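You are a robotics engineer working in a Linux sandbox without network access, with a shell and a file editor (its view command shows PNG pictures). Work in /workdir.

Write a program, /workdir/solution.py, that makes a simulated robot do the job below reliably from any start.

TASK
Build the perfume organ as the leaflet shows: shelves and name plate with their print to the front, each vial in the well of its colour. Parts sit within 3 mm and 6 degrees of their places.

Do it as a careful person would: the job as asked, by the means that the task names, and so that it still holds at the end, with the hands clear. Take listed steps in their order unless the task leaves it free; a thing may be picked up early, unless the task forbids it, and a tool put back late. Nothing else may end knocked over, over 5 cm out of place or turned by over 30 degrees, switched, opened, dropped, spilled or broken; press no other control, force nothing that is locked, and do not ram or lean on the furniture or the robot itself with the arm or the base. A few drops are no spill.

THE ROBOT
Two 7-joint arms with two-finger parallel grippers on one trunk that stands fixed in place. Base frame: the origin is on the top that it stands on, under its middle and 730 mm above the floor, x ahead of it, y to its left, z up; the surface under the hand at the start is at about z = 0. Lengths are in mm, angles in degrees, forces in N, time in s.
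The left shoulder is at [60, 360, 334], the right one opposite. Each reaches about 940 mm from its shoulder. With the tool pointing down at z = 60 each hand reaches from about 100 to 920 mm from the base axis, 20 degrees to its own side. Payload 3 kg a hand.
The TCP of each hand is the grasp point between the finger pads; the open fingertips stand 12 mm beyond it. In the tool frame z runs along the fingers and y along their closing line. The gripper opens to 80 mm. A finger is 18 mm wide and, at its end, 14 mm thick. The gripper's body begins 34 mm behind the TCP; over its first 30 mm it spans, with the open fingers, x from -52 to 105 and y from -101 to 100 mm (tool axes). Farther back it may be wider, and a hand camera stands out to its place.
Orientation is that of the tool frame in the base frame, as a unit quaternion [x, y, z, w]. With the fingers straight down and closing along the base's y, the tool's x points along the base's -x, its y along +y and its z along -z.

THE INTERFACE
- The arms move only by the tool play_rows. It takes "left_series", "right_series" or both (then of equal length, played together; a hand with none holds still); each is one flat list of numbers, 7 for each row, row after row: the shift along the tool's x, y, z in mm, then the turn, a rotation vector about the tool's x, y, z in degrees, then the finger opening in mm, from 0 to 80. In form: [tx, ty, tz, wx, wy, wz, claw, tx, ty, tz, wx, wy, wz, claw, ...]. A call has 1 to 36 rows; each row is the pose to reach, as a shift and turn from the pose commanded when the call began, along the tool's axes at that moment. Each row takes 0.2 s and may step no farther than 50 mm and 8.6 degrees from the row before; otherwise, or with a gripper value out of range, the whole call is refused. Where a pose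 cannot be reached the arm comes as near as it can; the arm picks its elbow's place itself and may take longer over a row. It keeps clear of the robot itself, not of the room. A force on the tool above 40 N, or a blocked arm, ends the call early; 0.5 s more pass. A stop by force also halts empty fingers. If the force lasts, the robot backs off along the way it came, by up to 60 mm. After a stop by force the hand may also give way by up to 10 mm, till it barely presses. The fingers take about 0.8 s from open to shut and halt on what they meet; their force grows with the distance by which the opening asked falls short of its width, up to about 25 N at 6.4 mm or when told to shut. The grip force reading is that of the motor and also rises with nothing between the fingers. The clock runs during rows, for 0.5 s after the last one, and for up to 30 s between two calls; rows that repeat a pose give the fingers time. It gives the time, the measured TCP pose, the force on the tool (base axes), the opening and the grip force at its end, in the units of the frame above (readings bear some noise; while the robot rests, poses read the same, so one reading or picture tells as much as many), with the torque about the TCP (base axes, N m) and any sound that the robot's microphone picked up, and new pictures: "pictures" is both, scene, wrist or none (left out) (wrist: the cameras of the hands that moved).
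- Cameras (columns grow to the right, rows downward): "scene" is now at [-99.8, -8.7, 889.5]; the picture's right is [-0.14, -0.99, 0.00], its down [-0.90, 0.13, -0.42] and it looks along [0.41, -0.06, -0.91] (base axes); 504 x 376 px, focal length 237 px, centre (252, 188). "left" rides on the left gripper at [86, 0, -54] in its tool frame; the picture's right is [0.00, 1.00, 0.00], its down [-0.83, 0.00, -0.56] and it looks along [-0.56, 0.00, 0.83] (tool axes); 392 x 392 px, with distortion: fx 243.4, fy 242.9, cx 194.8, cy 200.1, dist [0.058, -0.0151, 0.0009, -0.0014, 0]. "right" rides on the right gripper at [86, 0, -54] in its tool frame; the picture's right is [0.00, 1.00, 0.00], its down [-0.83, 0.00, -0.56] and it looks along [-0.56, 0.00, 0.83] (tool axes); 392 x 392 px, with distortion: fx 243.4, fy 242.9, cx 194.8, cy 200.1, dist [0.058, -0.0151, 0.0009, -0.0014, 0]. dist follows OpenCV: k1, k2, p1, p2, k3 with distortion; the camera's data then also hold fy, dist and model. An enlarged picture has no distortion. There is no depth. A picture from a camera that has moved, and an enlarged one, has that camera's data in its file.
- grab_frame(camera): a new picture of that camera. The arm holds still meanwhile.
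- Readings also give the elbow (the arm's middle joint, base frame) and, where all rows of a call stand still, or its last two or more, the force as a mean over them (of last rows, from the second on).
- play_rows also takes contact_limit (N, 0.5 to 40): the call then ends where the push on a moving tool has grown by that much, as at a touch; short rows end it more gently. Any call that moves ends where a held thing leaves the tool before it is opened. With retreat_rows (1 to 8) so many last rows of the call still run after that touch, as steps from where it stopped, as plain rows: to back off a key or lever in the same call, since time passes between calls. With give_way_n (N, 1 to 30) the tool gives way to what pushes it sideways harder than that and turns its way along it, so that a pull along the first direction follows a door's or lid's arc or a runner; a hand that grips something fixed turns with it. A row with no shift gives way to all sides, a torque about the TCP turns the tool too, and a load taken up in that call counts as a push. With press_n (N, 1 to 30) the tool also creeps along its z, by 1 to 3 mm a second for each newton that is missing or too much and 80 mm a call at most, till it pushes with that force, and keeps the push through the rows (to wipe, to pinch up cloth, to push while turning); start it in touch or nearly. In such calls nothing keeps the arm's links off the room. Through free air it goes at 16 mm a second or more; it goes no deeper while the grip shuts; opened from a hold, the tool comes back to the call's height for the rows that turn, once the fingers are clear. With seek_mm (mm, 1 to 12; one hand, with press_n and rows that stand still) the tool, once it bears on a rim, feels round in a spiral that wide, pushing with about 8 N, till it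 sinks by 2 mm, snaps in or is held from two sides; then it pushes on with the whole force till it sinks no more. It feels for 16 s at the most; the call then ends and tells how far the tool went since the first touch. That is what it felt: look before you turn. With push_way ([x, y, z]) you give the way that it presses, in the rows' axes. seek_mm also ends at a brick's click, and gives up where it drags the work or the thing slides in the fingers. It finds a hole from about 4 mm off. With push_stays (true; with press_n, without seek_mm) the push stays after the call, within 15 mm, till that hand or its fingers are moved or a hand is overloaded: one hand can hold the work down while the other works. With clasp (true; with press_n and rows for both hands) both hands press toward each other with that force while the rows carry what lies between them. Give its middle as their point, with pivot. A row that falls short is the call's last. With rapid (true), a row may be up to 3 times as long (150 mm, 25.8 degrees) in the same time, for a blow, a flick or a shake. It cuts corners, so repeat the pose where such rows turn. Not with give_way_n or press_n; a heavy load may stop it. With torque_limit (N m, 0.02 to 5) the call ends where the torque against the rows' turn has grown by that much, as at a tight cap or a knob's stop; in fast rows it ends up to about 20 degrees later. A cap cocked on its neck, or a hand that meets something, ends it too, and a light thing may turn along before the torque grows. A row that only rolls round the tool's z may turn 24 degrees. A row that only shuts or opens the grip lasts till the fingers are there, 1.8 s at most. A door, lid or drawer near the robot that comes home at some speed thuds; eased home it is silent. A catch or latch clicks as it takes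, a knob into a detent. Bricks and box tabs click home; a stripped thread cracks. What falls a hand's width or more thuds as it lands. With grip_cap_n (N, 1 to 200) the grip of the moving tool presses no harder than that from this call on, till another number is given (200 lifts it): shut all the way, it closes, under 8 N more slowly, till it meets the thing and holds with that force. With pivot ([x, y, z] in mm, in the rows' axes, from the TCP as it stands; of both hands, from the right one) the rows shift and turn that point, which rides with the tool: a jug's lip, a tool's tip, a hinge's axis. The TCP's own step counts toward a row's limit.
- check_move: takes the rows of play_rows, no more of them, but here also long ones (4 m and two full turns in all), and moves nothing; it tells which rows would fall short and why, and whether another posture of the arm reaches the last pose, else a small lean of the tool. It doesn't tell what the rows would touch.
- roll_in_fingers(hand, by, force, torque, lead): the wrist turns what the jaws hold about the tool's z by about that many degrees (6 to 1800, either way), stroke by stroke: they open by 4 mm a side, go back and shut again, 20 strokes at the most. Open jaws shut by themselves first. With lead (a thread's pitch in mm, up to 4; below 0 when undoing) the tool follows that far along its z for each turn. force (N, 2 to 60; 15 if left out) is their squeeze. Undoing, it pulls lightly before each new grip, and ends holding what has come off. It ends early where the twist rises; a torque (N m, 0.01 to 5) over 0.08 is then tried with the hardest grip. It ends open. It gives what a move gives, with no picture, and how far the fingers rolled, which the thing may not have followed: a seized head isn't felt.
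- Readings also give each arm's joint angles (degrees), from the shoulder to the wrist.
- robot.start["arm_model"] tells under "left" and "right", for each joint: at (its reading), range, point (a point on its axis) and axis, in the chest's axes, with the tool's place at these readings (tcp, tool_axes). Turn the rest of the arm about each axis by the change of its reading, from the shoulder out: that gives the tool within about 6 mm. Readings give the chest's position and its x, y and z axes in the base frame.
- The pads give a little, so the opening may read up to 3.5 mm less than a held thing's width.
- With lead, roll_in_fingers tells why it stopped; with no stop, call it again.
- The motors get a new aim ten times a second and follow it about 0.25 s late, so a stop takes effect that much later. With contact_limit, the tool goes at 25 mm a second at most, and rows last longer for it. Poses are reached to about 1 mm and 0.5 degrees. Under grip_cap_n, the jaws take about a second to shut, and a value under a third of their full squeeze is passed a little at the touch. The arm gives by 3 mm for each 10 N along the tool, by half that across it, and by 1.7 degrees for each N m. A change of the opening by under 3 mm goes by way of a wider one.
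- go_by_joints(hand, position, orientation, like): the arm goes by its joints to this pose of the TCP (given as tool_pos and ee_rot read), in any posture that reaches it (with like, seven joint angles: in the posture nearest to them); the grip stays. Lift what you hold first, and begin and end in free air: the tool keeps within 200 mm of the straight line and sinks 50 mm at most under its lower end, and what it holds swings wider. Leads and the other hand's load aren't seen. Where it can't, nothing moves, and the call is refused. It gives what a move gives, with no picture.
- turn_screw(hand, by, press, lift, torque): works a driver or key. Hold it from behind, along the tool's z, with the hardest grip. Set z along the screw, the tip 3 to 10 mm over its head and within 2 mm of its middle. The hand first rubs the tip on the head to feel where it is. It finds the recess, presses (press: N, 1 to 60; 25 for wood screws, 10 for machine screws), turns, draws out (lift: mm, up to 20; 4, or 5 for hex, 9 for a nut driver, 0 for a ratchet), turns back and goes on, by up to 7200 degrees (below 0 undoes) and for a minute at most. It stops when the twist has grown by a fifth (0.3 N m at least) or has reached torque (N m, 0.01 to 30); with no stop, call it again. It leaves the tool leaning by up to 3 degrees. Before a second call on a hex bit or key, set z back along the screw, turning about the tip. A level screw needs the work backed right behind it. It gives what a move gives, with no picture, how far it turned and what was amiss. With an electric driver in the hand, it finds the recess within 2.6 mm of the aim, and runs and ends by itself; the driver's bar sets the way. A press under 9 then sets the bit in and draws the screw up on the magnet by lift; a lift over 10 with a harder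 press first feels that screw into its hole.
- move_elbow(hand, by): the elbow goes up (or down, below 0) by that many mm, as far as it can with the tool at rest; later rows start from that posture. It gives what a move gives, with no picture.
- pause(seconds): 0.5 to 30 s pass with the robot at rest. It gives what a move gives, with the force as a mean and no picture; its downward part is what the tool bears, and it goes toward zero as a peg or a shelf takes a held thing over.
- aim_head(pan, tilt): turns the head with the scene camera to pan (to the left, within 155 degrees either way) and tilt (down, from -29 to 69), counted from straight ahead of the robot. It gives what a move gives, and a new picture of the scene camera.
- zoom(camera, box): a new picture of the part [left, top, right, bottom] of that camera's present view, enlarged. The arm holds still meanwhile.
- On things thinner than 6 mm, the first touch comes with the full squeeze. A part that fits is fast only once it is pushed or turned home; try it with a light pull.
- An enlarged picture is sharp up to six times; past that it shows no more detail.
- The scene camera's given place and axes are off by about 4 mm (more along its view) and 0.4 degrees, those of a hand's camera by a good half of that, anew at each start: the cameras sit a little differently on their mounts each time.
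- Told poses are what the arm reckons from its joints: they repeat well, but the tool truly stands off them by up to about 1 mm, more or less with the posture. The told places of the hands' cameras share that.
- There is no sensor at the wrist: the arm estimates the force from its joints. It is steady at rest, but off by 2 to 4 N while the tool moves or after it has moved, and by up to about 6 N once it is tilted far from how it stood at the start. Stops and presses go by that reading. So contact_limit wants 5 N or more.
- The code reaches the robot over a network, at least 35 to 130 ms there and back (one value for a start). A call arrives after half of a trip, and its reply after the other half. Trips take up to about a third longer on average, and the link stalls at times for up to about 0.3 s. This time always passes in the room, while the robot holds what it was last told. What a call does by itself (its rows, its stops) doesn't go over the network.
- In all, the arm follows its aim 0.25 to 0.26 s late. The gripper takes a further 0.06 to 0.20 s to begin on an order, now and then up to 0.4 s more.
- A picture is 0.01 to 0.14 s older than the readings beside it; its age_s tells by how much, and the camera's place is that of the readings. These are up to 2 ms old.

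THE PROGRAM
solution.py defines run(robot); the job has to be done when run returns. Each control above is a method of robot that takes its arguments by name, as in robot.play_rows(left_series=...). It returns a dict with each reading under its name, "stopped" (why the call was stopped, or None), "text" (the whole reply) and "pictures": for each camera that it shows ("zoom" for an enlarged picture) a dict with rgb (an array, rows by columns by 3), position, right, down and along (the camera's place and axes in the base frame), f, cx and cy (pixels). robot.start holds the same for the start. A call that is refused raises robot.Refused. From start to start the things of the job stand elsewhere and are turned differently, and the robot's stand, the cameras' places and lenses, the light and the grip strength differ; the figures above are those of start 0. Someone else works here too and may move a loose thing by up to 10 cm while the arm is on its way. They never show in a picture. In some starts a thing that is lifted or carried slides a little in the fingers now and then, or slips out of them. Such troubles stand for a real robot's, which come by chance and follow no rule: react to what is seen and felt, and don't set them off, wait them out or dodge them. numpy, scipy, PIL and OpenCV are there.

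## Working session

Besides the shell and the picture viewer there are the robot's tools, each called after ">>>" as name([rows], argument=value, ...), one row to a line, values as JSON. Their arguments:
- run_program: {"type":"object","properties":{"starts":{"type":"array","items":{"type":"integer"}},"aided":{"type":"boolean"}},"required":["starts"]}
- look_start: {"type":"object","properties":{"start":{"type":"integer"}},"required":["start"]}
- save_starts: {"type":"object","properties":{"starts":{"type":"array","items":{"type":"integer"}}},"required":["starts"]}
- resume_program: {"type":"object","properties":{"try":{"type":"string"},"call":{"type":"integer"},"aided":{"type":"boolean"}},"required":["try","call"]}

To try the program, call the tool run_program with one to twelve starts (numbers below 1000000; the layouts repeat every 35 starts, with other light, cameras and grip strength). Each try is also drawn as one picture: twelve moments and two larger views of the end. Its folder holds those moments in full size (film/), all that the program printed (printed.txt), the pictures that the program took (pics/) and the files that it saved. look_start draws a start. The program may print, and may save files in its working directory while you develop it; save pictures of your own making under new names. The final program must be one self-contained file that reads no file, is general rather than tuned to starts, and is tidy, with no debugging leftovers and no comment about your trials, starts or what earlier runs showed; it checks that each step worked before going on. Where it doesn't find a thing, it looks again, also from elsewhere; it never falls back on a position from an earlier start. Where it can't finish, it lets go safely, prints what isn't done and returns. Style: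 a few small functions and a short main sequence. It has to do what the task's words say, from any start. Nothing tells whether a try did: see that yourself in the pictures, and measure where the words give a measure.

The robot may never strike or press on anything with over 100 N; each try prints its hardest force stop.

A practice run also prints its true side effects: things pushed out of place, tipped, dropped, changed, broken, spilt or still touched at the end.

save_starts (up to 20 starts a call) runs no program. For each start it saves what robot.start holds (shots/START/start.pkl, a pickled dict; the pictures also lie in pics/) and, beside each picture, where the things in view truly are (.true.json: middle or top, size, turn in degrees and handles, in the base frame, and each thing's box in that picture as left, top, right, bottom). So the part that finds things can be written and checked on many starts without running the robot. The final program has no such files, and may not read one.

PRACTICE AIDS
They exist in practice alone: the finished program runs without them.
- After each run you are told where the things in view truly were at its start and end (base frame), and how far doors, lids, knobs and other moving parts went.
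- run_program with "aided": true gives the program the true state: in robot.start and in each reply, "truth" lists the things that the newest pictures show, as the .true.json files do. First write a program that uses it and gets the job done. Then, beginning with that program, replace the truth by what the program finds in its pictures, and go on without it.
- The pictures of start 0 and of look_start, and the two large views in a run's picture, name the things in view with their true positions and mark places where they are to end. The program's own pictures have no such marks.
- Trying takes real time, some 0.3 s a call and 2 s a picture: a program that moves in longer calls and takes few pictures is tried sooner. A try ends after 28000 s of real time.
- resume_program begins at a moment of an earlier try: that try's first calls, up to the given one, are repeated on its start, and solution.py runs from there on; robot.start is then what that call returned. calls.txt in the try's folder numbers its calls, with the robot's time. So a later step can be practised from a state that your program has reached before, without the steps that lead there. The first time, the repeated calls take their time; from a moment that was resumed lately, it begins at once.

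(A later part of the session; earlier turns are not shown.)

```bash
cd /workdir; for r in 54 40 36 41 44 18 43 45; do echo "== $r"; grep -E "DROP|NOTE [a-z]* vial|MISSED|PRINT|lay_aside|straighten|TILTS|NOTE spot| survey" runs/043_start$r/log.txt | sed 's/^ *[0-9]* *[0-9]* //; s/  */ /g; s/NOTE //; s/essence vial//; s/ vial//; s/PRINT//; s/(.spot., array//; s/(.NOTE spot., array//' | grep -v -E "dropped|no way" | cut -c1-90 | awk '/survey/{printf "\n%s",$0; next} {sub(/^#[0-9]+/,""); printf ";%s",$0}' | cut -c1-330 | head -22; done
```

```text
== 54

#27 survey 1; DROP yellow [ 378.1 -208.1 115. -109.2 0.2]
#293 survey 2; MISSED yellow  [458.0, -171.0, 13.0] 158.0 90; yellow [ 438.9 -200.7 22.9 157.1 89.9] False; lay_aside black; -> right [ 0. 0. 63. -0. 0. -90.] ([198., 0., -1., 0., 0.])); DROP black [ 357.3 -122.1 89.8 -58.2 0.3]
#330 survey 3; MISSED yellow  [458.0, -171.0, 13.0] 158.0 90; black [ 172.7 -147.7 21.1 102.5 89.3] False; -> right [ -0. 0.3 22. -69.28 69.28 69.28] ([440., 0., 291., 180., 0.])); DROP orange [ 448.8 -202. 104. -102.4 0.1]
#430 survey 4; MISSED orange  [391.0, -154.0, 13.0] 109.0 90; orange [ 419.4 -141.7 19.8 -71.1 88.5] False;  no hand can move the orange
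#442 survey 5; MISSED orange  [391.0, -154.0, 13.0] 109.0 90;  no hand can move the orange
#450 survey 6; MISSED orange  [391.0, -154.0, 13.0] 109.0 90;  no hand can move the orange;  GIVEN UP orange
#458 survey 7; MISSED orange  [391.0, -154.0, 13.0] 109.0 90; DROP pink [424.2 46.7 162.4 -92.1 0.1]
#532 survey 8; MISSED pink  [388.0, 47.0, 74.0] -60.0 162; MISSED orange  [391.0, -154.0, 13.0] 109.0 90; pink [ 463.3 39.9 26.6 -100.4 86.7] False;  no hand can move the pink
#543 survey 9; MISSED pink  [388.0, 47.0, 74.0] -60.0 162; MISSED orange  [391.0, -154.0, 13.0] 109.0 90;  no hand can move the pink
#551 survey 10; MISSED pink  [388.0, 47.0, 74.0] -60.0 162; MISSED orange  [391.0, -154.0, 13.0] 109.0 90;  no hand can move the pink;  GIVEN UP pink
#559 survey 11; MISSED pink  [388.0, 47.0, 74.0] -60.0 162; MISSED orange  [391.0, -154.0, 13.0] 109.0 90; DROP white [ 373. -232.2 53.5 -106.9 0.3]
#632 survey 12; MISSED pink  [388.0, 47.0, 74.0] -60.0 162; MISSED orange  [393.0, -141.0, 13.0] -104.0 90; white [ 352.6 -210.5 28.4 -153.9 89.7] False; -> left [ -0. 2.52 11. -83.74 -83.74 -58.63] ([440., 0., 291., 0., 0.])); -> left [ -0. 2.52 22. -54.34 54.34 77.6 ] ([440., 0., 291., 0., 0.]));  stopped in row 3 (right hand)
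#767 survey 13; MISSED pink  [388.0, 48.0, 73.0] -60.0 162; MISSED orange  [393.0, -141.0, 13.0] -104.0 90; black [ 472.5 -379.3 167.8 -143.3 0.4] False;  stopped in row 3 (right hand): the force on the tool changed by as much as was asked
#782 survey 14; MISSED pink  [388.0, 48.0, 73.0] -61.0 161; MISSED orange  [393.0, -141.0, 13.0] -104.0 90; black [ 471.3 -379.8 166.1 -143.4 0.5] False; -> right [ 0.01 0.85 61.89 -0.8 0.4 -90. ] ([270., 0., -1., 0., 0.]));  stopped in row 9 (right hand): the force on the tool changed by as much as was asked
#834 survey 15; MISSED pink  [388.0, 48.0, 73.0] -60.0 159; MISSED orange  [393.0, -140.0, 13.0] -103.0 90; black [ 473.8 -372.5 172.2 -144. 5.8] False;  stopped in row 14 (right hand): the force on the tool changed by as much as was aske
#854 survey 16; MISSED black  [495.0, -369.0, 205.0] 48.0 34; MISSED pink  [388.0, 48.0, 73.0] -62.0 156; MISSED orange  [393.0, -140.0, 13.0] -103.0 90; black [ 502.4 -378.2 167.6 -143.7 0.1] False; -> right [ 0.23 2.79 63.89 25.3 25.74 -87.51] ([270., 0., -1., 180., 0.]));  the fingers missed the black;  GIVEN UP black
#910 survey 17; MISSED black  [278.0, -8.0, 13.0] 4.0 90; MISSED pink  [388.0, 48.0, 73.0] -62.0 156; MISSED orange  [393.0, -140.0, 13.0] -103.0 90; DROP red [ 323.9 -154.8 51.3 -106.4 0.7]
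#944 survey 18; MISSED black  [278.0, -8.0, 13.0] 4.0 90; MISSED red  [321.0, -137.0, 14.0] -110.0 90; MISSED pink  [388.0, 48.0, 73.0] -62.0 156; MISSED orange  [393.0, -140.0, 13.0] -103.0 90; red [ 275.8 -119.9 7.7 -90. 0.2] False;  the fingers missed the red
#972 survey 19; MISSED black  [278.0, -8.0, 13.0] 4.0 90; MISSED red  [321.0, -137.0, 14.0] -110.0 90; MISSED pink  [388.0, 48.0, 73.0] -62.0 156; MISSED orange  [393.0, -140.0, 13.0] -103.0 90; red [ 275.8 -120.2 7.7 -90. 0.2] False;  the red is not where it was
#990 survey 20; MISSED black  [278.0, -8.0, 13.0] 4.0 90; MISSED red  [321.0, -137.0, 14.0] -110.0 90; MISSED pink  [388.0, 48.0, 73.0] -62.0 156; MISSED orange  [393.0, -140.0, 13.0] -103.0 90; red [ 275.7 -120. 7.8 -90. 0.2] False;  the red is not where it was;  GIVEN UP red
#1009 survey 21; MISSED black  [278.0, -8.0, 13.0] 4.0 90; MISSED red  [321.0, -137.0, 14.0] -110.0 90; MISSED pink  [388.0, 48.0, 73.0] -62.0 156; MISSED orange  [393.0, -140.0, 13.0] -103.0 90;  the left arm falls short;  not done: ['blue', 'name plate']; TILTS {'black ess': 90, 'red essen': 90, 'pink esse': 156, 'orange es': 
== 40

#27 survey 1
#53 survey 2; DROP yellow [ 326.5 -145.3 98.7 -152.6 0.5]
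#326 survey 3; MISSED yellow  [320.0, -141.0, 34.0] -151.0 0; yellow [ 314.1 -137.8 7.8 -90. 0.4] False; -> left [ 0. 0. 63. 38.96 -0. 175.73] ([438., 0., -1., 0., 0.])); DROP pink [ 408.9 -162.9 61.1 -130.2 0.2]
#539 survey 4; pink [ 407.8 -161.1 7.7 -90. 0.2] False; DROP white [ 358.2 -187.7 165.4 -122.7 0.2]
#661 survey 5; white [ 352.7 -171.6 8.3 -90. 0.6] False; DROP black [ 385.3 -147.2 75.7 178.2 0.4]
#740 survey 6; black [ 377.4 -159.6 14.7 165.3 74.2] False; lay_aside red; -> right [ 0. 0. 63. -23.94 -16.77 -108.01] ([342., 250., 11., 0., 0.])); DROP red [365.5 164.3 89.6 -14.6 0.1]
#777 survey 7; red [370.1 179. 8.1 -90. 0.5] False; -> left [ -0. 2.52 11. -83.74 -83.74 -58.63] ([440., 0., 291., 0., 0.]));  the black is not where it was
#809 survey 8; MISSED black  [387.0, -124.0, 28.0] 173.0 60; -> left [ -0. 2.52 22. -83.74 -83.74 -58.63] ([440., 0., 291., 0., 0.]));  the black is not where it was;  GIVEN UP black
#842 survey 9; MISSED black  [387.0, -124.0, 28.0] 173.0 60; DROP blue [ 365.5 -291.6 64.2 -93.4 0.1]
#925 survey 10; MISSED black  [387.0, -124.0, 28.0] 173.0 60; blue [ 362.1 -290.9 7.9 -90. 0.3] False
#1028 survey 11; MISSED black  [388.0, -124.0, 28.0] 173.0 60;  not done: []; TILTS {'black ess': 60}
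== 36

#27 survey 1; DROP orange [ 441.5 -274.6 97.8 -88.1 0.2]
#329 survey 2; MISSED orange  [642.0, -444.0, 14.0] 127.0 90; orange [ 594.5 -428.5 31.1 58.7 86.5] False; -> right [ -0. 0.3 22. -69.28 69.28 69.28] ([440., 0., 291., 180., 0.]));  the orange is not where it was
#351 survey 3; MISSED orange  [642.0, -444.0, 14.0] 127.0 90; orange [ 628.6 -422.1 8.6 -90. 0.5] False;  the orange is not where it was
#368 survey 4; MISSED orange  [642.0, -444.0, 14.0] 127.0 90; orange [ 606.6 -457.1 27.5 124.8 89.7] False; -> right [ -0. 0.3 22. -69.28 69.28 69.28] ([440., 0., 291., 180., 0.])); DROP purple [388.6 -43.7 128.9 -90.8 0.4]
#553 survey 5; MISSED pink  [393.0, 50.0, 102.0] -90.0 17; pink [392. 42.4 66.8 -91.2 0. ] False; purple [ 385.5 -27.5 85.8 -161.4 87.5] False;  the pink does not sit right
#571 survey 6;  no hand can move the purple
#628 survey 7;  no hand can move the purple
#636 survey 8;  no hand can move the purple;  GIVEN UP purple
#644 survey 9; MISSED purple  [375.0, 5.0, 89.0] -161.0 89; DROP black [ 431.8 -254.9 140.2 -87.4 0. ]
#717 survey 10; MISSED purple  [375.0, 5.0, 89.0] -161.0 89; black [ 435. -308.7 24.3 4.1 88.6] False; -> right [ -0. 2.52 22. -54.34 54.34 77.6 ] ([440., 0., 291., 180., 0.])); -> right [ -0. 2.52 34. -89. 15.69 -15.69] ([184. , 150. , 13.7, -90. , 90. ])); -> right [ -0. 2.52 22. -83.74 83.74 58.63] ([440., 0., 291., 180., 0.]
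#874 survey 11; MISSED black  [350.0, 73.0, 61.0] 174.0 90; MISSED purple  [376.0, 4.0, 89.0] -169.0 90; black [347.5 42.7 38.5 -91.1 0. ] False; red [340.1 -33.5 60.7 173.1 88.1] False;  the black is not where it was
#889 survey 12; MISSED purple  [376.0, 4.0, 89.0] -169.0 90; black [349. 39.3 56.3 176.6 88. ] False;  no hand can move the black
#900 survey 13; MISSED purple  [376.0, 4.0, 89.0] -169.0 90;  no hand can move the black;  GIVEN UP black
#908 survey 14; MISSED black  [350.0, 73.0, 61.0] 174.0 90; MISSED purple  [376.0, 4.0, 89.0] -169.0 90;  no hand can move the red
#916 survey 15; MISSED black  [350.0, 73.0, 61.0] 174.0 90; MISSED purple  [376.0, 4.0, 89.0] -169.0 90;  no hand can move the red
#924 survey 16; MISSED black  [350.0, 73.0, 61.0] 174.0 90; MISSED purple  [376.0, 4.0, 89.0] -169.0 90;  no hand can move the red;  GIVEN UP red
#932 survey 17; MISSED black  [350.0, 73.0, 61.0] 174.0 90; MISSED red  [345.0, 4.0, 63.0] -122.0 71; MISSED purple  [376.0, 4.0, 89.0] -169.0 90
#1026 survey 18; MISSED black  [350.0, 73.0, 61.0] 174.0 90; MISSED red  [345.0, 4.0, 63.0] -122.0 71; MISSED purple  [376.0, 4.0, 89.0] -169.0 90;  not done: []; TILTS {'black ess': 90, 'red essen': 71, 'purple es': 90}
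== 41

#27 survey 1
#54 survey 2; DROP yellow [ 381.5 -111.6 108. -86.6 0.4]
#314 survey 3; MISSED yellow  [364.0, -121.0, 14.0] -79.0 90; yellow [ 390.7 -112.6 19.6 -79.1 88.6] False;  no hand can move the yellow
#325 survey 4; MISSED yellow  [364.0, -121.0, 14.0] -79.0 90;  no hand can move the yellow
#333 survey 5; MISSED yellow  [364.0, -121.0, 14.0] -79.0 90;  no hand can move the yellow;  GIVEN UP yellow
#341 survey 6; MISSED yellow  [364.0, -121.0, 14.0] -79.0 90; DROP white [ 383.3 -135.2 88.3 -85.7 0.6]
#544 survey 7; MISSED yellow  [363.0, -120.0, 13.0] -81.0 90; white [ 350.3 -198.4 27.7 6.1 88.4] False; lay_aside red; -> left [ 0. 0. 63. -0. -0. 90.] ([ 174., -150., -1., 0., 0.])); DROP red [ 199.1 -159.7 62. -21.7 0.3]
#582 survey 8; MISSED red  [197.0, -160.0, 34.0] -19.0 0; MISSED yellow  [363.0, -120.0, 13.0] -81.0 90; red [ 192.8 -157.9 7.5 -90. 0.5] False; -> right [ -0. 4.74 22. -97.52 -97.52 -45.48] ([440., 0., 291., 180., 0.]))
#631 survey 9; MISSED black  [425.0, -229.0, 44.0] -87.0 6; MISSED red  [197.0, -160.0, 34.0] -19.0 0; MISSED yellow  [363.0, -120.0, 13.0] -81.0 90
#632 survey 10; MISSED black  [425.0, -229.0, 44.0] -87.0 6; MISSED red  [197.0, -160.0, 34.0] -19.0 0; MISSED yellow  [363.0, -120.0, 13.0] -81.0 90
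#633 survey 11; MISSED black  [425.0, -229.0, 44.0] -88.0 6; MISSED red  [197.0, -160.0, 34.0] -19.0 0; MISSED yellow  [363.0, -120.0, 13.0] -81.0 90
#634 survey 12; MISSED black  [425.0, -229.0, 44.0] -88.0 6; MISSED red  [197.0, -160.0, 34.0] -19.0 0; MISSED yellow  [363.0, -120.0, 13.0] -81.0 90
#635 survey 13; MISSED black  [424.0, -229.0, 44.0] -88.0 5; MISSED red  [197.0, -160.0, 34.0] -19.0 0; MISSED yellow  [363.0, -120.0, 13.0] -81.0 90
#636 survey 14; MISSED black  [424.0, -229.0, 44.0] -88.0 5; MISSED red  [197.0, -160.0, 34.0] -19.0 0; MISSED yellow  [363.0, -120.0, 13.0] -81.0 90
#637 survey 15; MISSED black  [424.0, -229.0, 44.0] -89.0 5; MISSED red  [197.0, -160.0, 34.0] -19.0 0; MISSED yellow  [363.0, -120.0, 13.0] -81.0 90; lay_aside white;  not done: ['white', 'black vial', 'red vial', 'blue vial', 'name plate']; TILTS {'black ess': 5, 'white ess': 4, 'yellow es': 90}
== 44

#27 survey 1; DROP orange [ 448.6 -199.1 114.6 -93.4 0.3]
#334 survey 2; MISSED orange  [498.0, -130.0, 14.0] -39.0 90; orange [ 476.5 -162.5 19.1 141.9 89.2] False;  no hand can move the orange
#372 survey 3; MISSED orange  [498.0, -130.0, 14.0] -39.0 90;  no hand can move the orange
#406 survey 4; MISSED orange  [498.0, -130.0, 14.0] -39.0 90;  no hand can move the orange;  GIVEN UP orange
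#440 survey 5; MISSED orange  [498.0, -130.0, 14.0] -39.0 90; DROP green [422.6 -92.3 149.5 -91.2 0.4]
#470 survey 6; MISSED orange  [498.0, -130.0, 14.0] -39.0 90; green [434.1 -75.2 104.3 -90. 1. ] False; DROP pink [ 437. -119.3 189.6 -94. 0.2]
#547 survey 7; MISSED orange  [498.0, -130.0, 14.0] -39.0 90; pink [ 439.7 -117. 104.4 -90. 0.8] False; DROP purple [ 338.4 -204.1 67.8 -93.8 0. ]
#625 survey 8; MISSED purple  [347.0, -185.0, 48.0] -93.0 0; MISSED orange  [498.0, -130.0, 14.0] -39.0 90; purple [ 351.7 -187.8 8.1 -90. 1.3] False
#897 survey 9; MISSED orange  [498.0, -130.0, 14.0] -39.0 90;  not done: []; TILTS {'orange es': 90}
== 18

#27 survey 1; -> right [ 0. 0. 18. -0. 20. 0.] ([174. , 100. , -0.5, -90. , 0. ])); DROP orange [ 429.2 -171.4 114.9 -33.5 0.1]
#370 survey 2; orange [ 429.1 -170.3 8. -90. 0.6] False; DROP pink [328.1 -67.7 119.6 54.3 0.3]
#492 survey 3; MISSED pink  [465.0, -79.0, 14.0] 84.0 90; pink [492.5 -82.1 20.4 -95.6 88.6] False; -> right [ -0. 2.52 22. -83.74 -83.74 -58.63] ([440., 0., 291., 180., 0.])); DROP white [356.4 -34.2 163.6 150.4 0.2]
#638 survey 4; white [351. -17.7 48.6 -90. 0.4] False; DROP black [ 418.5 -133.8 74.9 -4.3 0.3]
#716 survey 5; MISSED black  [506.0, -57.0, 13.0] -138.0 90; black [474.3 -31.4 24.8 42.8 88. ] False; -> right [ -0. 2.52 11. -83.74 -83.74 -58.63] ([440., 0., 291., 180., 0.])); -> right [ -0. 4.74 11. -97.52 -97.52 -45.48] ([440., 0., 291., 180., 0.]))
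#784 survey 6
#785 survey 7
#786 survey 8
#787 survey 9
#788 survey 10
#789 survey 11
#790 survey 12
#791 survey 13; lay_aside black;  not done: ['black', 'red vial', 'blue vial', 'name plate']; TILTS {}
== 43

#27 survey 1; DROP blue [ 257.4 -9. 191.2 -166.4 0.3]
#649 survey 2; MISSED blue  [266.0, -9.0, 74.0] -162.0 17; blue [255.4 -14.7 76.7 -90. 5.3] False;  the blue is not where it was
#682 survey 3; MISSED blue  [266.0, -9.0, 74.0] -162.0 17; blue [255.7 -14.8 77. -90. 5.3] False; -> right [ 0. 0. 63. -0. -0. 35.] ([294., 100., -1., 45., 0.]));  the blue is not where it was
#718 survey 4; MISSED blue  [266.0, -9.0, 74.0] -162.0 17; blue [255.8 -14.8 77. -90. 5.3] False; -> right [ 0. 0. 63. -0. -0. 35.] ([294., 100., -1., 45., 0.]));  the blue is not where it was;  GIVEN UP blue
#754 survey 5; MISSED blue  [266.0, -9.0, 74.0] -162.0 17
#808 survey 6; MISSED blue  [266.0, -9.0, 74.0] -161.0 17;  not done: []; TILTS {'blue esse': 17}
== 45

#27 survey 1;  the left side has slipped
#56 survey 2; -> right [-45. 0. 18. -31.26 -0. 177.27] ([222. , 0. , -0.5, -90. , 0. ])); DROP green [ 293.2 -268.3 64.7 -87.7 0.3]
#450 survey 3; green [ 296.6 -271. 7.9 -90. 0.1] False; DROP red [ 306.1 -182.8 48.7 -86.9 0.1]
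#705 survey 4; MISSED red  [161.0, -106.0, 14.0] 153.0 90; red [175.7 -75.7 23.1 -26.7 89.3] False; -> left [ -0. 0.3 22. -69.28 69.28 69.28] ([440., 0., 291., 0., 0.]))
#752 survey 5
#753 survey 6
#754 survey 7
#755 survey 8
#756 survey 9
#757 survey 10
#758 survey 11
#759 survey 12; lay_aside red;  not done: ['red', 'blue vial', 'name plate']; TILTS {}
```

```bash
cd /workdir; ls; ls dev | head -150; wc -l src/*.py
```

```text
dev
pics
runs
shots
solution.py
src
start0
a.txt
b.txt
base.py
build.py
cache_10.pkl
cache_12.pkl
cache_14.pkl
cache_15.pkl
cache_19.pkl
cache_3.pkl
cache_4.pkl
cache_5.pkl
cache_6.pkl
cache_8.pkl
cal.py
e1.py
e2.py
e3.py
e30.py
e31.py
e32.py
e33.py
e34.py
e35.py
e36.py
e37.py
e38.py
e39.py
e40.py
e41.py
e42.py
e43.py
e44.py
e45.py
e46.py
e47.py
e48.py
e49.py
e50.py
e51.py
e52.py
e53.py
ed.py
fake.py
feas.py
feas2.py
feas3.py
kin.py
lib.py
log.py
m.png
m2.png
m_aid.py
m_cal.py
m_drag.py
m_drop.py
m_drop2.py
m_pl.py
m_probe.py
many.sh
mont.py
rect.py
refine.py
resurvey.py
sheet.py
solution_v6.py
src_v1
src_v2
src_v3
src_v4
src_v5
src_v6
st0.py
stress.py
sum.sh
surveyed.pkl
syn.py
t1.py
t10.py
t11.py
t12.py
t13.py
t14.py
t15.py
t16.py
t17.py
t18.py
t19.py
t2.py
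t20.py
t21.py
t22.py
t23.py
t24.py
t25.py
t26.py
t27.py
t3.py
t30.py
t31.py
t32.py
t33.py
t34.py
t35.py
t36.py
t37.py
t38.py
t39.py
t4.py
t40.py
t41.py
t42.py
t43.py
t44.py
t45.py
t46.py
t47.py
t48.py
t49.py
t5.py
t50.py
t51.py
t52.py
t53.py
t54.py
t55.py
t56.py
t57.py
t58.py
t59.py
t6.py
t60.py
t61.py
t62.py
t63.py
t64.py
t65.py
t66.py
t7.py
t8.py
t9.py
x.py
  161 src/a_geometry.py
   78 src/b_kit.py
  149 src/c_fit.py
  132 src/d_search.py
  191 src/e_arm.py
  175 src/f_parts.py
  557 src/g_bench.py
 1443 total
```

```bash
cd /workdir; cat src/e_arm.py
```

```text
# ---------------------------------------------------------------- the arms

WRIST, LENS = np.array([[0, 0, -220], [86, 0, -54]])  # in the tool's frame


class Trouble(Exception):
    """A step did not go as planned."""


@lru_cache(maxsize=None)
def hand_shape(gap):
    """The hand in the tool's frame, with its fingers, body, motor, camera and wrist."""
    g = gap / 2
    finger = [(-9, 9, g, g + 14.5, -6, 12), (-10, 10, g + 5, g + 20, -14, -6), (-10.5, 10.5, g + 5, g + 26, -34, -14)]
    other = [(x0, x1, -y1, -y0, z0, z1) for x0, x1, y0, y1, z0, z1 in finger]
    return Shape(boxes=finger + other + [(-19, 19, -95, 95, -45, -34), (-22, 22, -101, 101, -110, -45),
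                                         (-52, -22, -17, 17, -82, -45), (72, 108, -22, 22, -84, -48),
                                         (22, 80, -12, 12, -105, -65)], rods=[(0, 0, 46, -300, -95)])


def pad_shape(gap):
    """Those edges of the two finger pads that show sharply in the hand's camera."""
    edges = [((8.9, 1, 9.3), (8.9, 8.5, 9.3)), ((8.9, 9.5, 8.3), (8.9, 9.5, -5.8)), ((8.9, 8.5, -5.8), (8.9, 0, -5.8)),
             ((8.9, 0, -5.8), (-8.9, 0, -5.8)), ((-8.9, 0, -5.8), (-8.9, 7.5, -5.8))]
    return Shape(boxes=[(-8.8, 8.8, y, y + 9, -5.7, 9) for y in (-gap / 2 - 9, gap / 2)],
                 edges=[line(*(np.array(e) + [0, gap / 2, 0]) * [1, s, 1], 0.6) for e in edges for s in (-1, 1)])


class Chain:
    """The joints of an arm, to tell beforehand how freely it reaches a pose."""

    def __init__(self, start, name):
        model = start["arm_model"][name]
        self.at = np.radians(model["at"])
        self.low, self.high = np.radians(model["range"]).T
        self.points, self.axes = np.add(model["point"], start["chest position"]), unit(np.array(model["axis"]))
        self.tool = shift(*np.add(model["tcp"], start["chest position"]))
        self.tool[:3, :3] = np.transpose(model["tool_axes"])

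    def forward(self, joints):
        """The tool's pose and how it moves with each joint."""
        links = [np.eye(4)]
        for point, spin in zip(self.points, Rotation.from_rotvec(self.axes * (joints - self.at)[:, None]).as_matrix()):
            link = shift(*(point - spin @ point))
            link[:3, :3] = spin
            links.append(links[-1] @ link)
        pose, links = links[-1] @ self.tool, np.array(links[:-1])
        points, axes = (np.einsum("kij,kj->ki", links[:, :3, :3], v) for v in (self.points, self.axes))
        return pose, np.vstack([np.cross(axes, pose[:3, 3] - points - links[:, :3, 3]).T / 300, axes.T])

    def solve(self, goal, joints, rounds):
        """The joints for the goal, and how far (degrees) they stay from their limits; below zero if out of reach."""
        for k in range(rounds):
            pose, slopes = self.forward(joints)
            miss = np.r_[(goal - pose)[:3, 3] / 300, Rotation.from_matrix(goal[:3, :3] @ pose[:3, :3].T).as_rotvec()]
            back = slopes.T @ np.linalg.inv(slopes @ slopes.T + 1e-4 * np.eye(6))
            urge = 0.02 / np.maximum(self.high - joints, 0.05) ** 2 - 0.02 / np.maximum(joints - self.low, 0.05) ** 2
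            urge = np.clip(urge + joints * [0, 0, 0.1, 0, 0.2, 0, 0], -0.2, 0.2) * (k < rounds - 3)
            change = back @ miss - urge + back @ slopes @ urge
            joints = np.clip(joints + change / max(1, 2 * np.abs(change).max()), self.low, self.high)
        margin = np.degrees(np.minimum(joints - self.low, self.high - joints).min())
        return joints, margin if norm(miss) < 0.005 else -300 * norm(miss)

    def ease_at(self, goal):
        """The joints' margin at the goal and on the way up from it."""
        x, y, _ = goal[:3, 3] - self.points[0]
        seeds = [np.r_[np.arctan2(y, x) * self.axes[0, 2], np.radians([10, 0, 130, 0, 40, roll])] for roll in (-150, 60)]
        joints, ease = max((self.solve(goal, seed, 24) for seed in seeds), key=lambda found: found[1])
        return min(ease, self.solve(shift(z=85) @ goal, joints, 12)[1]) if ease > 0 else ease

    def ease_along(self, poses, joints):
        least = np.inf
        for pose in poses:
            joints, margin = self.solve(pose, joints, 6)
            if (least := min(least, margin)) < 0:
                break
        return least

    def arc(self, a, b, laps):
        """Poses from a to b, the wrist going round the shoulder and the tool turning so many laps more than it has to."""
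        (ra, wa), (rb, wb) = ((np.hypot(x, y), np.arctan2(y, x)) for x, y, _ in (carry(p, WRIST) - self.points[0] for p in (a, b)))
        yaw = wrap(heading(b) - heading(a)) + 360 * laps
        lean = between(a, turn(z=-yaw) @ b)[3:]
        n = int(max(norm([ra - rb, max(ra, rb) * (wa - wb), (a - b)[2, 3]]) / 38, (abs(yaw) + norm(lean)) / 7.5)) + 1
        poses = []
        for t in np.arange(1, n + 1) / n:
            r, w, ahead, _, z = np.r_[ra, wa, a[:3, 3]] * (1 - t) + np.r_[rb, wb, b[:3, 3]] * t
            pose = turn(z=yaw * t) @ a @ turn(*lean * t)
            x, y, _ = self.points[0] + [r * np.cos(w), r * np.sin(w), 0] - pose[:3, :3] @ WRIST
            pose[:3, 3] = min(x, max(ahead, 450)), y, z
            poses += straight([a, *poses][-1], pose, 48, 8.3)
        return poses or [b]


class Arm:
    def __init__(self, robot, name):
        self.robot, self.name, self.chain = robot, name, Chain(robot.start, name)
        self.opening, self.load = 80.0, None
        self.read(robot.start)
        self.aim = self.pose
        self.camera = Camera(robot, name, robot.start["pictures"][name])
        self.mount = inv(self.pose) @ self.camera.whole.pose
        self.shoulder = self.chain.points[0]
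        self.outward = np.sign(self.shoulder[1])

    @property
    def rest(self):
        """Where the hand is out of the head camera's way; with a load it stays over the table."""
        if not self.load:
            return shift(220, 800 * self.outward, 420) @ downward(180 + 60 * self.outward)
        x, y, _ = self.aim[:3, 3] - self.shoulder
        pose = turn(z=-np.degrees(np.arctan2(y, x))) @ self.aim
        pose[:3, 3] = 470 - pose[0, :3] @ WRIST / 2, 380 * self.outward, 230
        return pose

    @property
    def holds(self):
        return bool(self.load) and abs(self.gap - self.load.grip.width) < 3.8

    @property
    def solid(self):
        return hand_shape(self.gap), self.pose

    def read(self, reply):
        self.pose = shift(*reply[self.name + "_tool_pos"])
        self.pose[:3, :3] = Rotation.from_quat(reply[self.name + "_ee_rot"]).as_matrix()
        self.gap, self.force = reply[self.name + "_finger_gap"], np.array(reply[self.name + "_ft_force"])
        self.joints = np.radians(reply[self.name + "_joint angles"])
        if self.load:
            self.load.part.pose = self.pose @ self.load.hold

    def rows(self, poses):
        series, last = [], np.zeros(3)
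        for pose in poses:
            six = between(self.aim, pose)
            last = min((six[3:] + 360 * k * unit(six[3:]) for k in (-1, 0, 1)), key=lambda spin: norm(spin - last))
            series += [*six[:3], *last, self.opening]
        return {self.name + "_series": [float(v) for v in series]}

    def play(self, poses, opening=None, **options):
        """Runs through the poses; returns why it stopped early, if it did."""
        self.opening = self.opening if opening is None else opening
        while poses:
            n = len(list(itertools.takewhile(lambda p: norm(between(self.aim, p)[3:]) < 160, poses[:36])))
            reply = self.robot.play_rows(**self.rows(poses[:n]), **options)
            self.read(reply)
            miss = between(poses[n - 1], self.pose)
            if reply["stopped"] or norm(miss) > 25:
                self.aim = self.pose
                return reply["stopped"] or f"the {self.name} arm falls short"
            self.aim, poses = poses[n - 1] @ step(miss * (0.5 if norm(miss) < 1.5 else 1.0)), poses[n:]
        return None

    def follow(self, poses, **options):
        if why := self.play(poses, **options):
            raise Trouble(why)

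    def glide(self, goal, pitch=30.0, **options):
        return self.play(straight(self.aim, goal, pitch, pitch / 4.3) + [goal], **options)

    def grip(self, opening):
        self.play([self.aim] * 2, opening)

    def reaches(self, poses):
        poses = poses[:-1][::len(poses) // 30 + 1] + poses[-1:]
        return "every row is in reach" in self.robot.check_move(**self.rows(poses))["text"]

    def look(self, points):
        """A picture of the points. The camera's axes are told more finely than the tool's, so they are kept."""
        self.read(self.robot.pause(seconds=0.5))
        view = self.camera.enlarge(self.pose @ self.mount, points)
        self.pose[:3, :3] = view.pose[:3, :3] @ self.mount[:3, :3].T
        view.pose = self.pose @ self.mount
        return view

    def calibrate(self):
        """Finds where the camera truly sits on the hand, from where the finger pads show."""
        self.grip(70.0)
        pads = pad_shape(self.gap)
        views = [self.look(carry(self.pose, corners * 1.1)) for corners in np.split(pads.corners, 2)]
        fits = [fit(pads, self.pose @ shift(*off), views, spread(2.5, (0.4, 0.03, 0.03)))
                for off in itertools.product((-4.5, 0, 4.5), repeat=3)]
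        seen, share = max(fits, key=lambda found: found[1] - norm((found[0] - self.pose)[:3, 3]) / 80)
        if share > 0.5:
            self.mount[:3, 3] -= between(self.pose, seen)[:3]

    def raise_elbow(self):
        self.read(self.robot.move_elbow(hand=self.name, by=300))
        self.aim = self.pose
```

```bash
cd /workdir; cat src/f_parts.py
```

```text
# ---------------------------------------------------------------- the parts, their places and how to hold them

@dataclass(eq=False)
class Grip:
    pose: np.ndarray  # of the tool, in the part's frame
    width: float
    opening: float
    cost: float = 0.0
    corner: np.ndarray = None  # of the part, that enters a slot first; x points out of the part
    righting: float = 0.0  # the share of a part's tilt that the closing fingers take away
    homing: bool = True  # whether it serves to put the part in its place, or only to move it elsewhere
    flat: np.ndarray = field(default_factory=shift)  # how the part lies when it is taken so

    @property
    def hand(self):
        return hand_shape(self.opening), self.pose

    def stance(self, pose):
        """The part's pose once the fingers have closed on it."""
        roll = np.degrees(np.arctan2(pose[2, 1], pose[2, 2]))
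        return pose @ shift(z=SHELF_TOP / 2) @ turn(x=-roll * self.righting) @ shift(z=-SHELF_TOP / 2)

    def upon(self, pose):
        return self.stance(pose) @ self.pose


@dataclass(eq=False)
class Part:
    name: str
    shape: Shape
    place: np.ndarray  # in the base's frame
    grips: list = ()
    rests_on: tuple = ()
    depth: float = 0.0  # how far it sinks into or onto what it rests on before it is let go
    entry: tuple = (0, 0, 0, 0, 0, 0)  # where it is let go, seen from its place
    slant: tuple = (0, 0)  # of its way down, which keeps it off its neighbours and its place in sight
    rests: list = ()  # how it may lie about, the usual way first
    roll: float = 1.5  # how far it may then be tipped about its x
    lookalikes: list = ()  # the moves by which its outline may be mistaken; colours alone then tell its front
    pose: np.ndarray = None
    done: bool = False
    attempts: tuple = ()  # the arms and grips that have failed to get it
    placed_with: tuple = None  # the arm and the grip, for as long as it is taken to be in its place

    @property
    def solid(self):
        return self.shape, self.pose

    @property
    def corners(self):
        return carry(self.pose, self.shape.corners)

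    @property
    def seat(self):
        """Its place, as the things that it rests on stand now."""
        seats = [under.pose @ inv(under.place) @ self.place for under in self.rests_on]
        if len(seats) == 1:
            return seats[0]
        a, b = (carry(seat, np.array([x, 0, 0])) for seat, x in zip(seats, (-SIDE_X, SIDE_X)))
        return shift(*(a + b) / 2) @ turn(z=np.degrees(np.arctan2(*(b - a)[1::-1])))

    @property
    def goal(self):
        return self.seat @ step(self.entry)

    def above(self, height):
        return shift(z=height) @ self.goal @ shift(*np.multiply(self.slant, height - self.depth - 3))

    @property
    def seated(self):
        miss = between(*(pose @ shift(*self.shape.middle) for pose in (self.seat, self.pose)))
        return norm(miss[:3]) < 3 and norm(miss[3:6 if len(self.shape.boxes) else 5]) < 6

    @property
    def leans(self):
        """Whether it is the name plate and has stayed tipped in its slot."""
        x, y, z = between(*(pose @ shift(z=PLATE_TOP) for pose in (self.seat, self.pose)))[:3]
        return any(self.entry) and abs(x) < 2 and 1.6 < np.hypot(y, z) < 9


@dataclass(eq=False)
class Load:
    part: Part
    grip: Grip
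    tries: int = 0

    @property
    def hold(self):
        """The part's pose in the tool's frame."""
        return inv(self.grip.pose)


OVERTURNED = shift(z=SHELF_TOP) @ turn(x=180)
FLAT_PLATE, FLAT_VIAL = [turn(x=90), turn(x=-90)], [turn(y=90) @ turn(z=90)]
FLAT_SIDE = [flat @ turn(z=90) for flat in FLAT_PLATE]
LEANS = (0, -20, 20, -40, 40)


def lifting_grips(flats, points, width, thickness, leans=LEANS[:3], yaws=(0, 180)):
    """Across a part that has fallen over in one of those ways, at these points."""
    return [Grip(shift(*point) @ inv(flat) @ shift(z=14 - thickness / 2 + abs(lean) / 9) @ downward(yaw) @ turn(y=lean),
                 width, width + 12, 8 + k + abs(lean) / 8, homing=False, flat=flat)
            for flat in flats for k, point in enumerate(points) for yaw in yaws for lean in leans]


def base_grips():
    """The open fingertips just short of one of its edges, to push it; the hand upright or leaning over it."""
    return [Grip(turn(z=edge) @ shift(half + off, aside, height) @ turn(y=-lean) @ downward(yaw), 80, 80, lean / 15)
            for edge, half in ((0, 115), (90, 92), (180, 115), (270, 92)) for aside in (0, -30, 30, -60, 60)
            for off, height, lean in ((14, 19, 0), (10, 22, 23)) for yaw in (0, 180)]


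def side_grips():
    """By the faces of its top step."""
    return [Grip(shift(0, 33, STEP_Z[0] - 7) @ downward(yaw) @ turn(y=lean), 8, 24, cost + abs(lean) / 8,
                 shift(y=66) @ turn(z=90)) for yaw, cost in ((90, 0), (-90, 2)) for lean in (0, -20, 20)] \
        + lifting_grips(FLAT_SIDE, [(0, -14, STEP_Z[1] / 2)], STEP_Z[1], 8)


def shelf_grips():
    """With a finger in each of two wells; or across the shelf, which then hides its place from the camera."""
    return [Grip(shift(x, 0, SHELF_TOP + 3) @ downward(yaw), 27.4, 41.5, cost)
            for x in (-28, 28) for yaw, cost in ((-90, 0), (90, 2))] \
        + [Grip(shift(x, 0, SHELF_TOP + 2) @ downward(yaw) @ turn(y=lean), 42, 54, 6 + abs(lean) / 8 + abs(x) / 15,
                righting=0.6, homing=False)
           for x in (0, -45, 45, -85, 85) for yaw in (0, 180) for lean in LEANS] \
        + lifting_grips([turn(x=180)], [(x, 0, SHELF_TOP / 2) for x in (0, -60, 60)], 42, SHELF_TOP)


def vial_grips():
    """By its cap; if it lies, across its body or from end to end."""
    return [Grip(shift(z=VIAL_TOP - 5) @ downward(yaw) @ turn(y=lean), 21, 34, abs(lean) / 5 + abs(aside) ** 0.5)
            for lean in (0, 25) for aside in (0, -20, 20, -55, 55, 90) for yaw in (aside - 90, aside + 90)] \
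        + lifting_grips(FLAT_VIAL, [(0, 0, z) for z in (22, 11, 34)], 27.4, 27.4, LEANS) \
        + lifting_grips(FLAT_VIAL, [(0, 0, VIAL_TOP / 2)], VIAL_TOP, 27.4, LEANS, (-90, 90))


def plate_grips():
    """By one end, with the hand leaning out past the vials."""
    return [Grip(end @ shift(-4, 0, PLATE_TOP + 2) @ downward(180) @ turn(y=34), 6, 16, 0, end)
            for end in (turn(z=yaw) @ shift(x=70) for yaw in (0, 180))] \
        + lifting_grips(FLAT_PLATE, [(x, 0, PLATE_TOP / 2) for x in (-20, 20)], PLATE_TOP, 6)


def make_kit():
    """The parts in the leaflet's order. The name plate is let go half in and tipped forward, and slides home."""
    slopes = [shift(z=z) @ turn(y=pitch) for z, pitch in ((8, 0), (40, 16), (40, -16))]
    base = Part("base", base_shape(), np.eye(4), base_grips(), rests=[np.eye(4)], done=True)
    sides = [Part(f"{name} side", side_shape(), shift(x, SIDE_Y, SLOT_FLOOR), side_grips(), (base,), 10,
                  slant=(-np.sign(x) / 2, 0), rests=[shift(z=4), shift(z=16), *shift(z=14) @ FLAT_SIDE])
             for name, x in (("left", -SIDE_X), ("right", SIDE_X))]
    shelves = [Part(f"{colour} shelf", shelf_shape(colour), shift(0, SIDE_Y + y, SLOT_FLOOR + z), shelf_grips(), sides, PEG,
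                    slant=(0, -0.35), rests=[*slopes, shift(z=24), *slopes @ OVERTURNED], roll=10,
                    lookalikes=[shift(WELL_X[0]), shift(WELL_X[2]), OVERTURNED])
               for colour, y, z in zip(LEAFLET, STEP_Y, STEP_Z)]
    vials = [Part(f"{colour} vial", vial_shape(colour), shelf.place @ shift(x, 0, WELL_FLOOR), vial_grips(), (shelf,), 10,
                  rests=[shift(z=8)] + [shift(z=z) @ way for z in (16, 50, 78, 106) for way in (shift(z=-2), shift(z=9) @ FLAT_VIAL[0])])
             for shelf, colours in zip(shelves, LEAFLET.values()) for colour, x in zip(colours, WELL_X)]
    plate = Part("name plate", plate_shape(), shift(0, PLATE_Y, PLATE_FLOOR), plate_grips(), (base,), 4,
                 entry=(0, 0.2, 5, 12, 0, 0), rests=[shift(z=4), *shift(z=12) @ FLAT_PLATE])
    return [base, *sides, *shelves, *vials, plate]


def joined(parts):
    """One solid of parts that sit at their places."""
    shapes = [(part.shape, part.place[:3, 3]) for part in parts]
    return Shape(np.vstack([s.boxes + at[:, None] for s, at in shapes]),
                 np.vstack([s.rods + [x, y, 0, z, z] for s, (x, y, z) in shapes]),
                 [s.edges + np.pad(at, (0, 3)) for s, at in shapes], [s.spots + np.pad(at, (0, 6)) for s, at in shapes])


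def level(pose):
    return shift(*pose[:3, 3]) @ turn(z=heading(pose))
```

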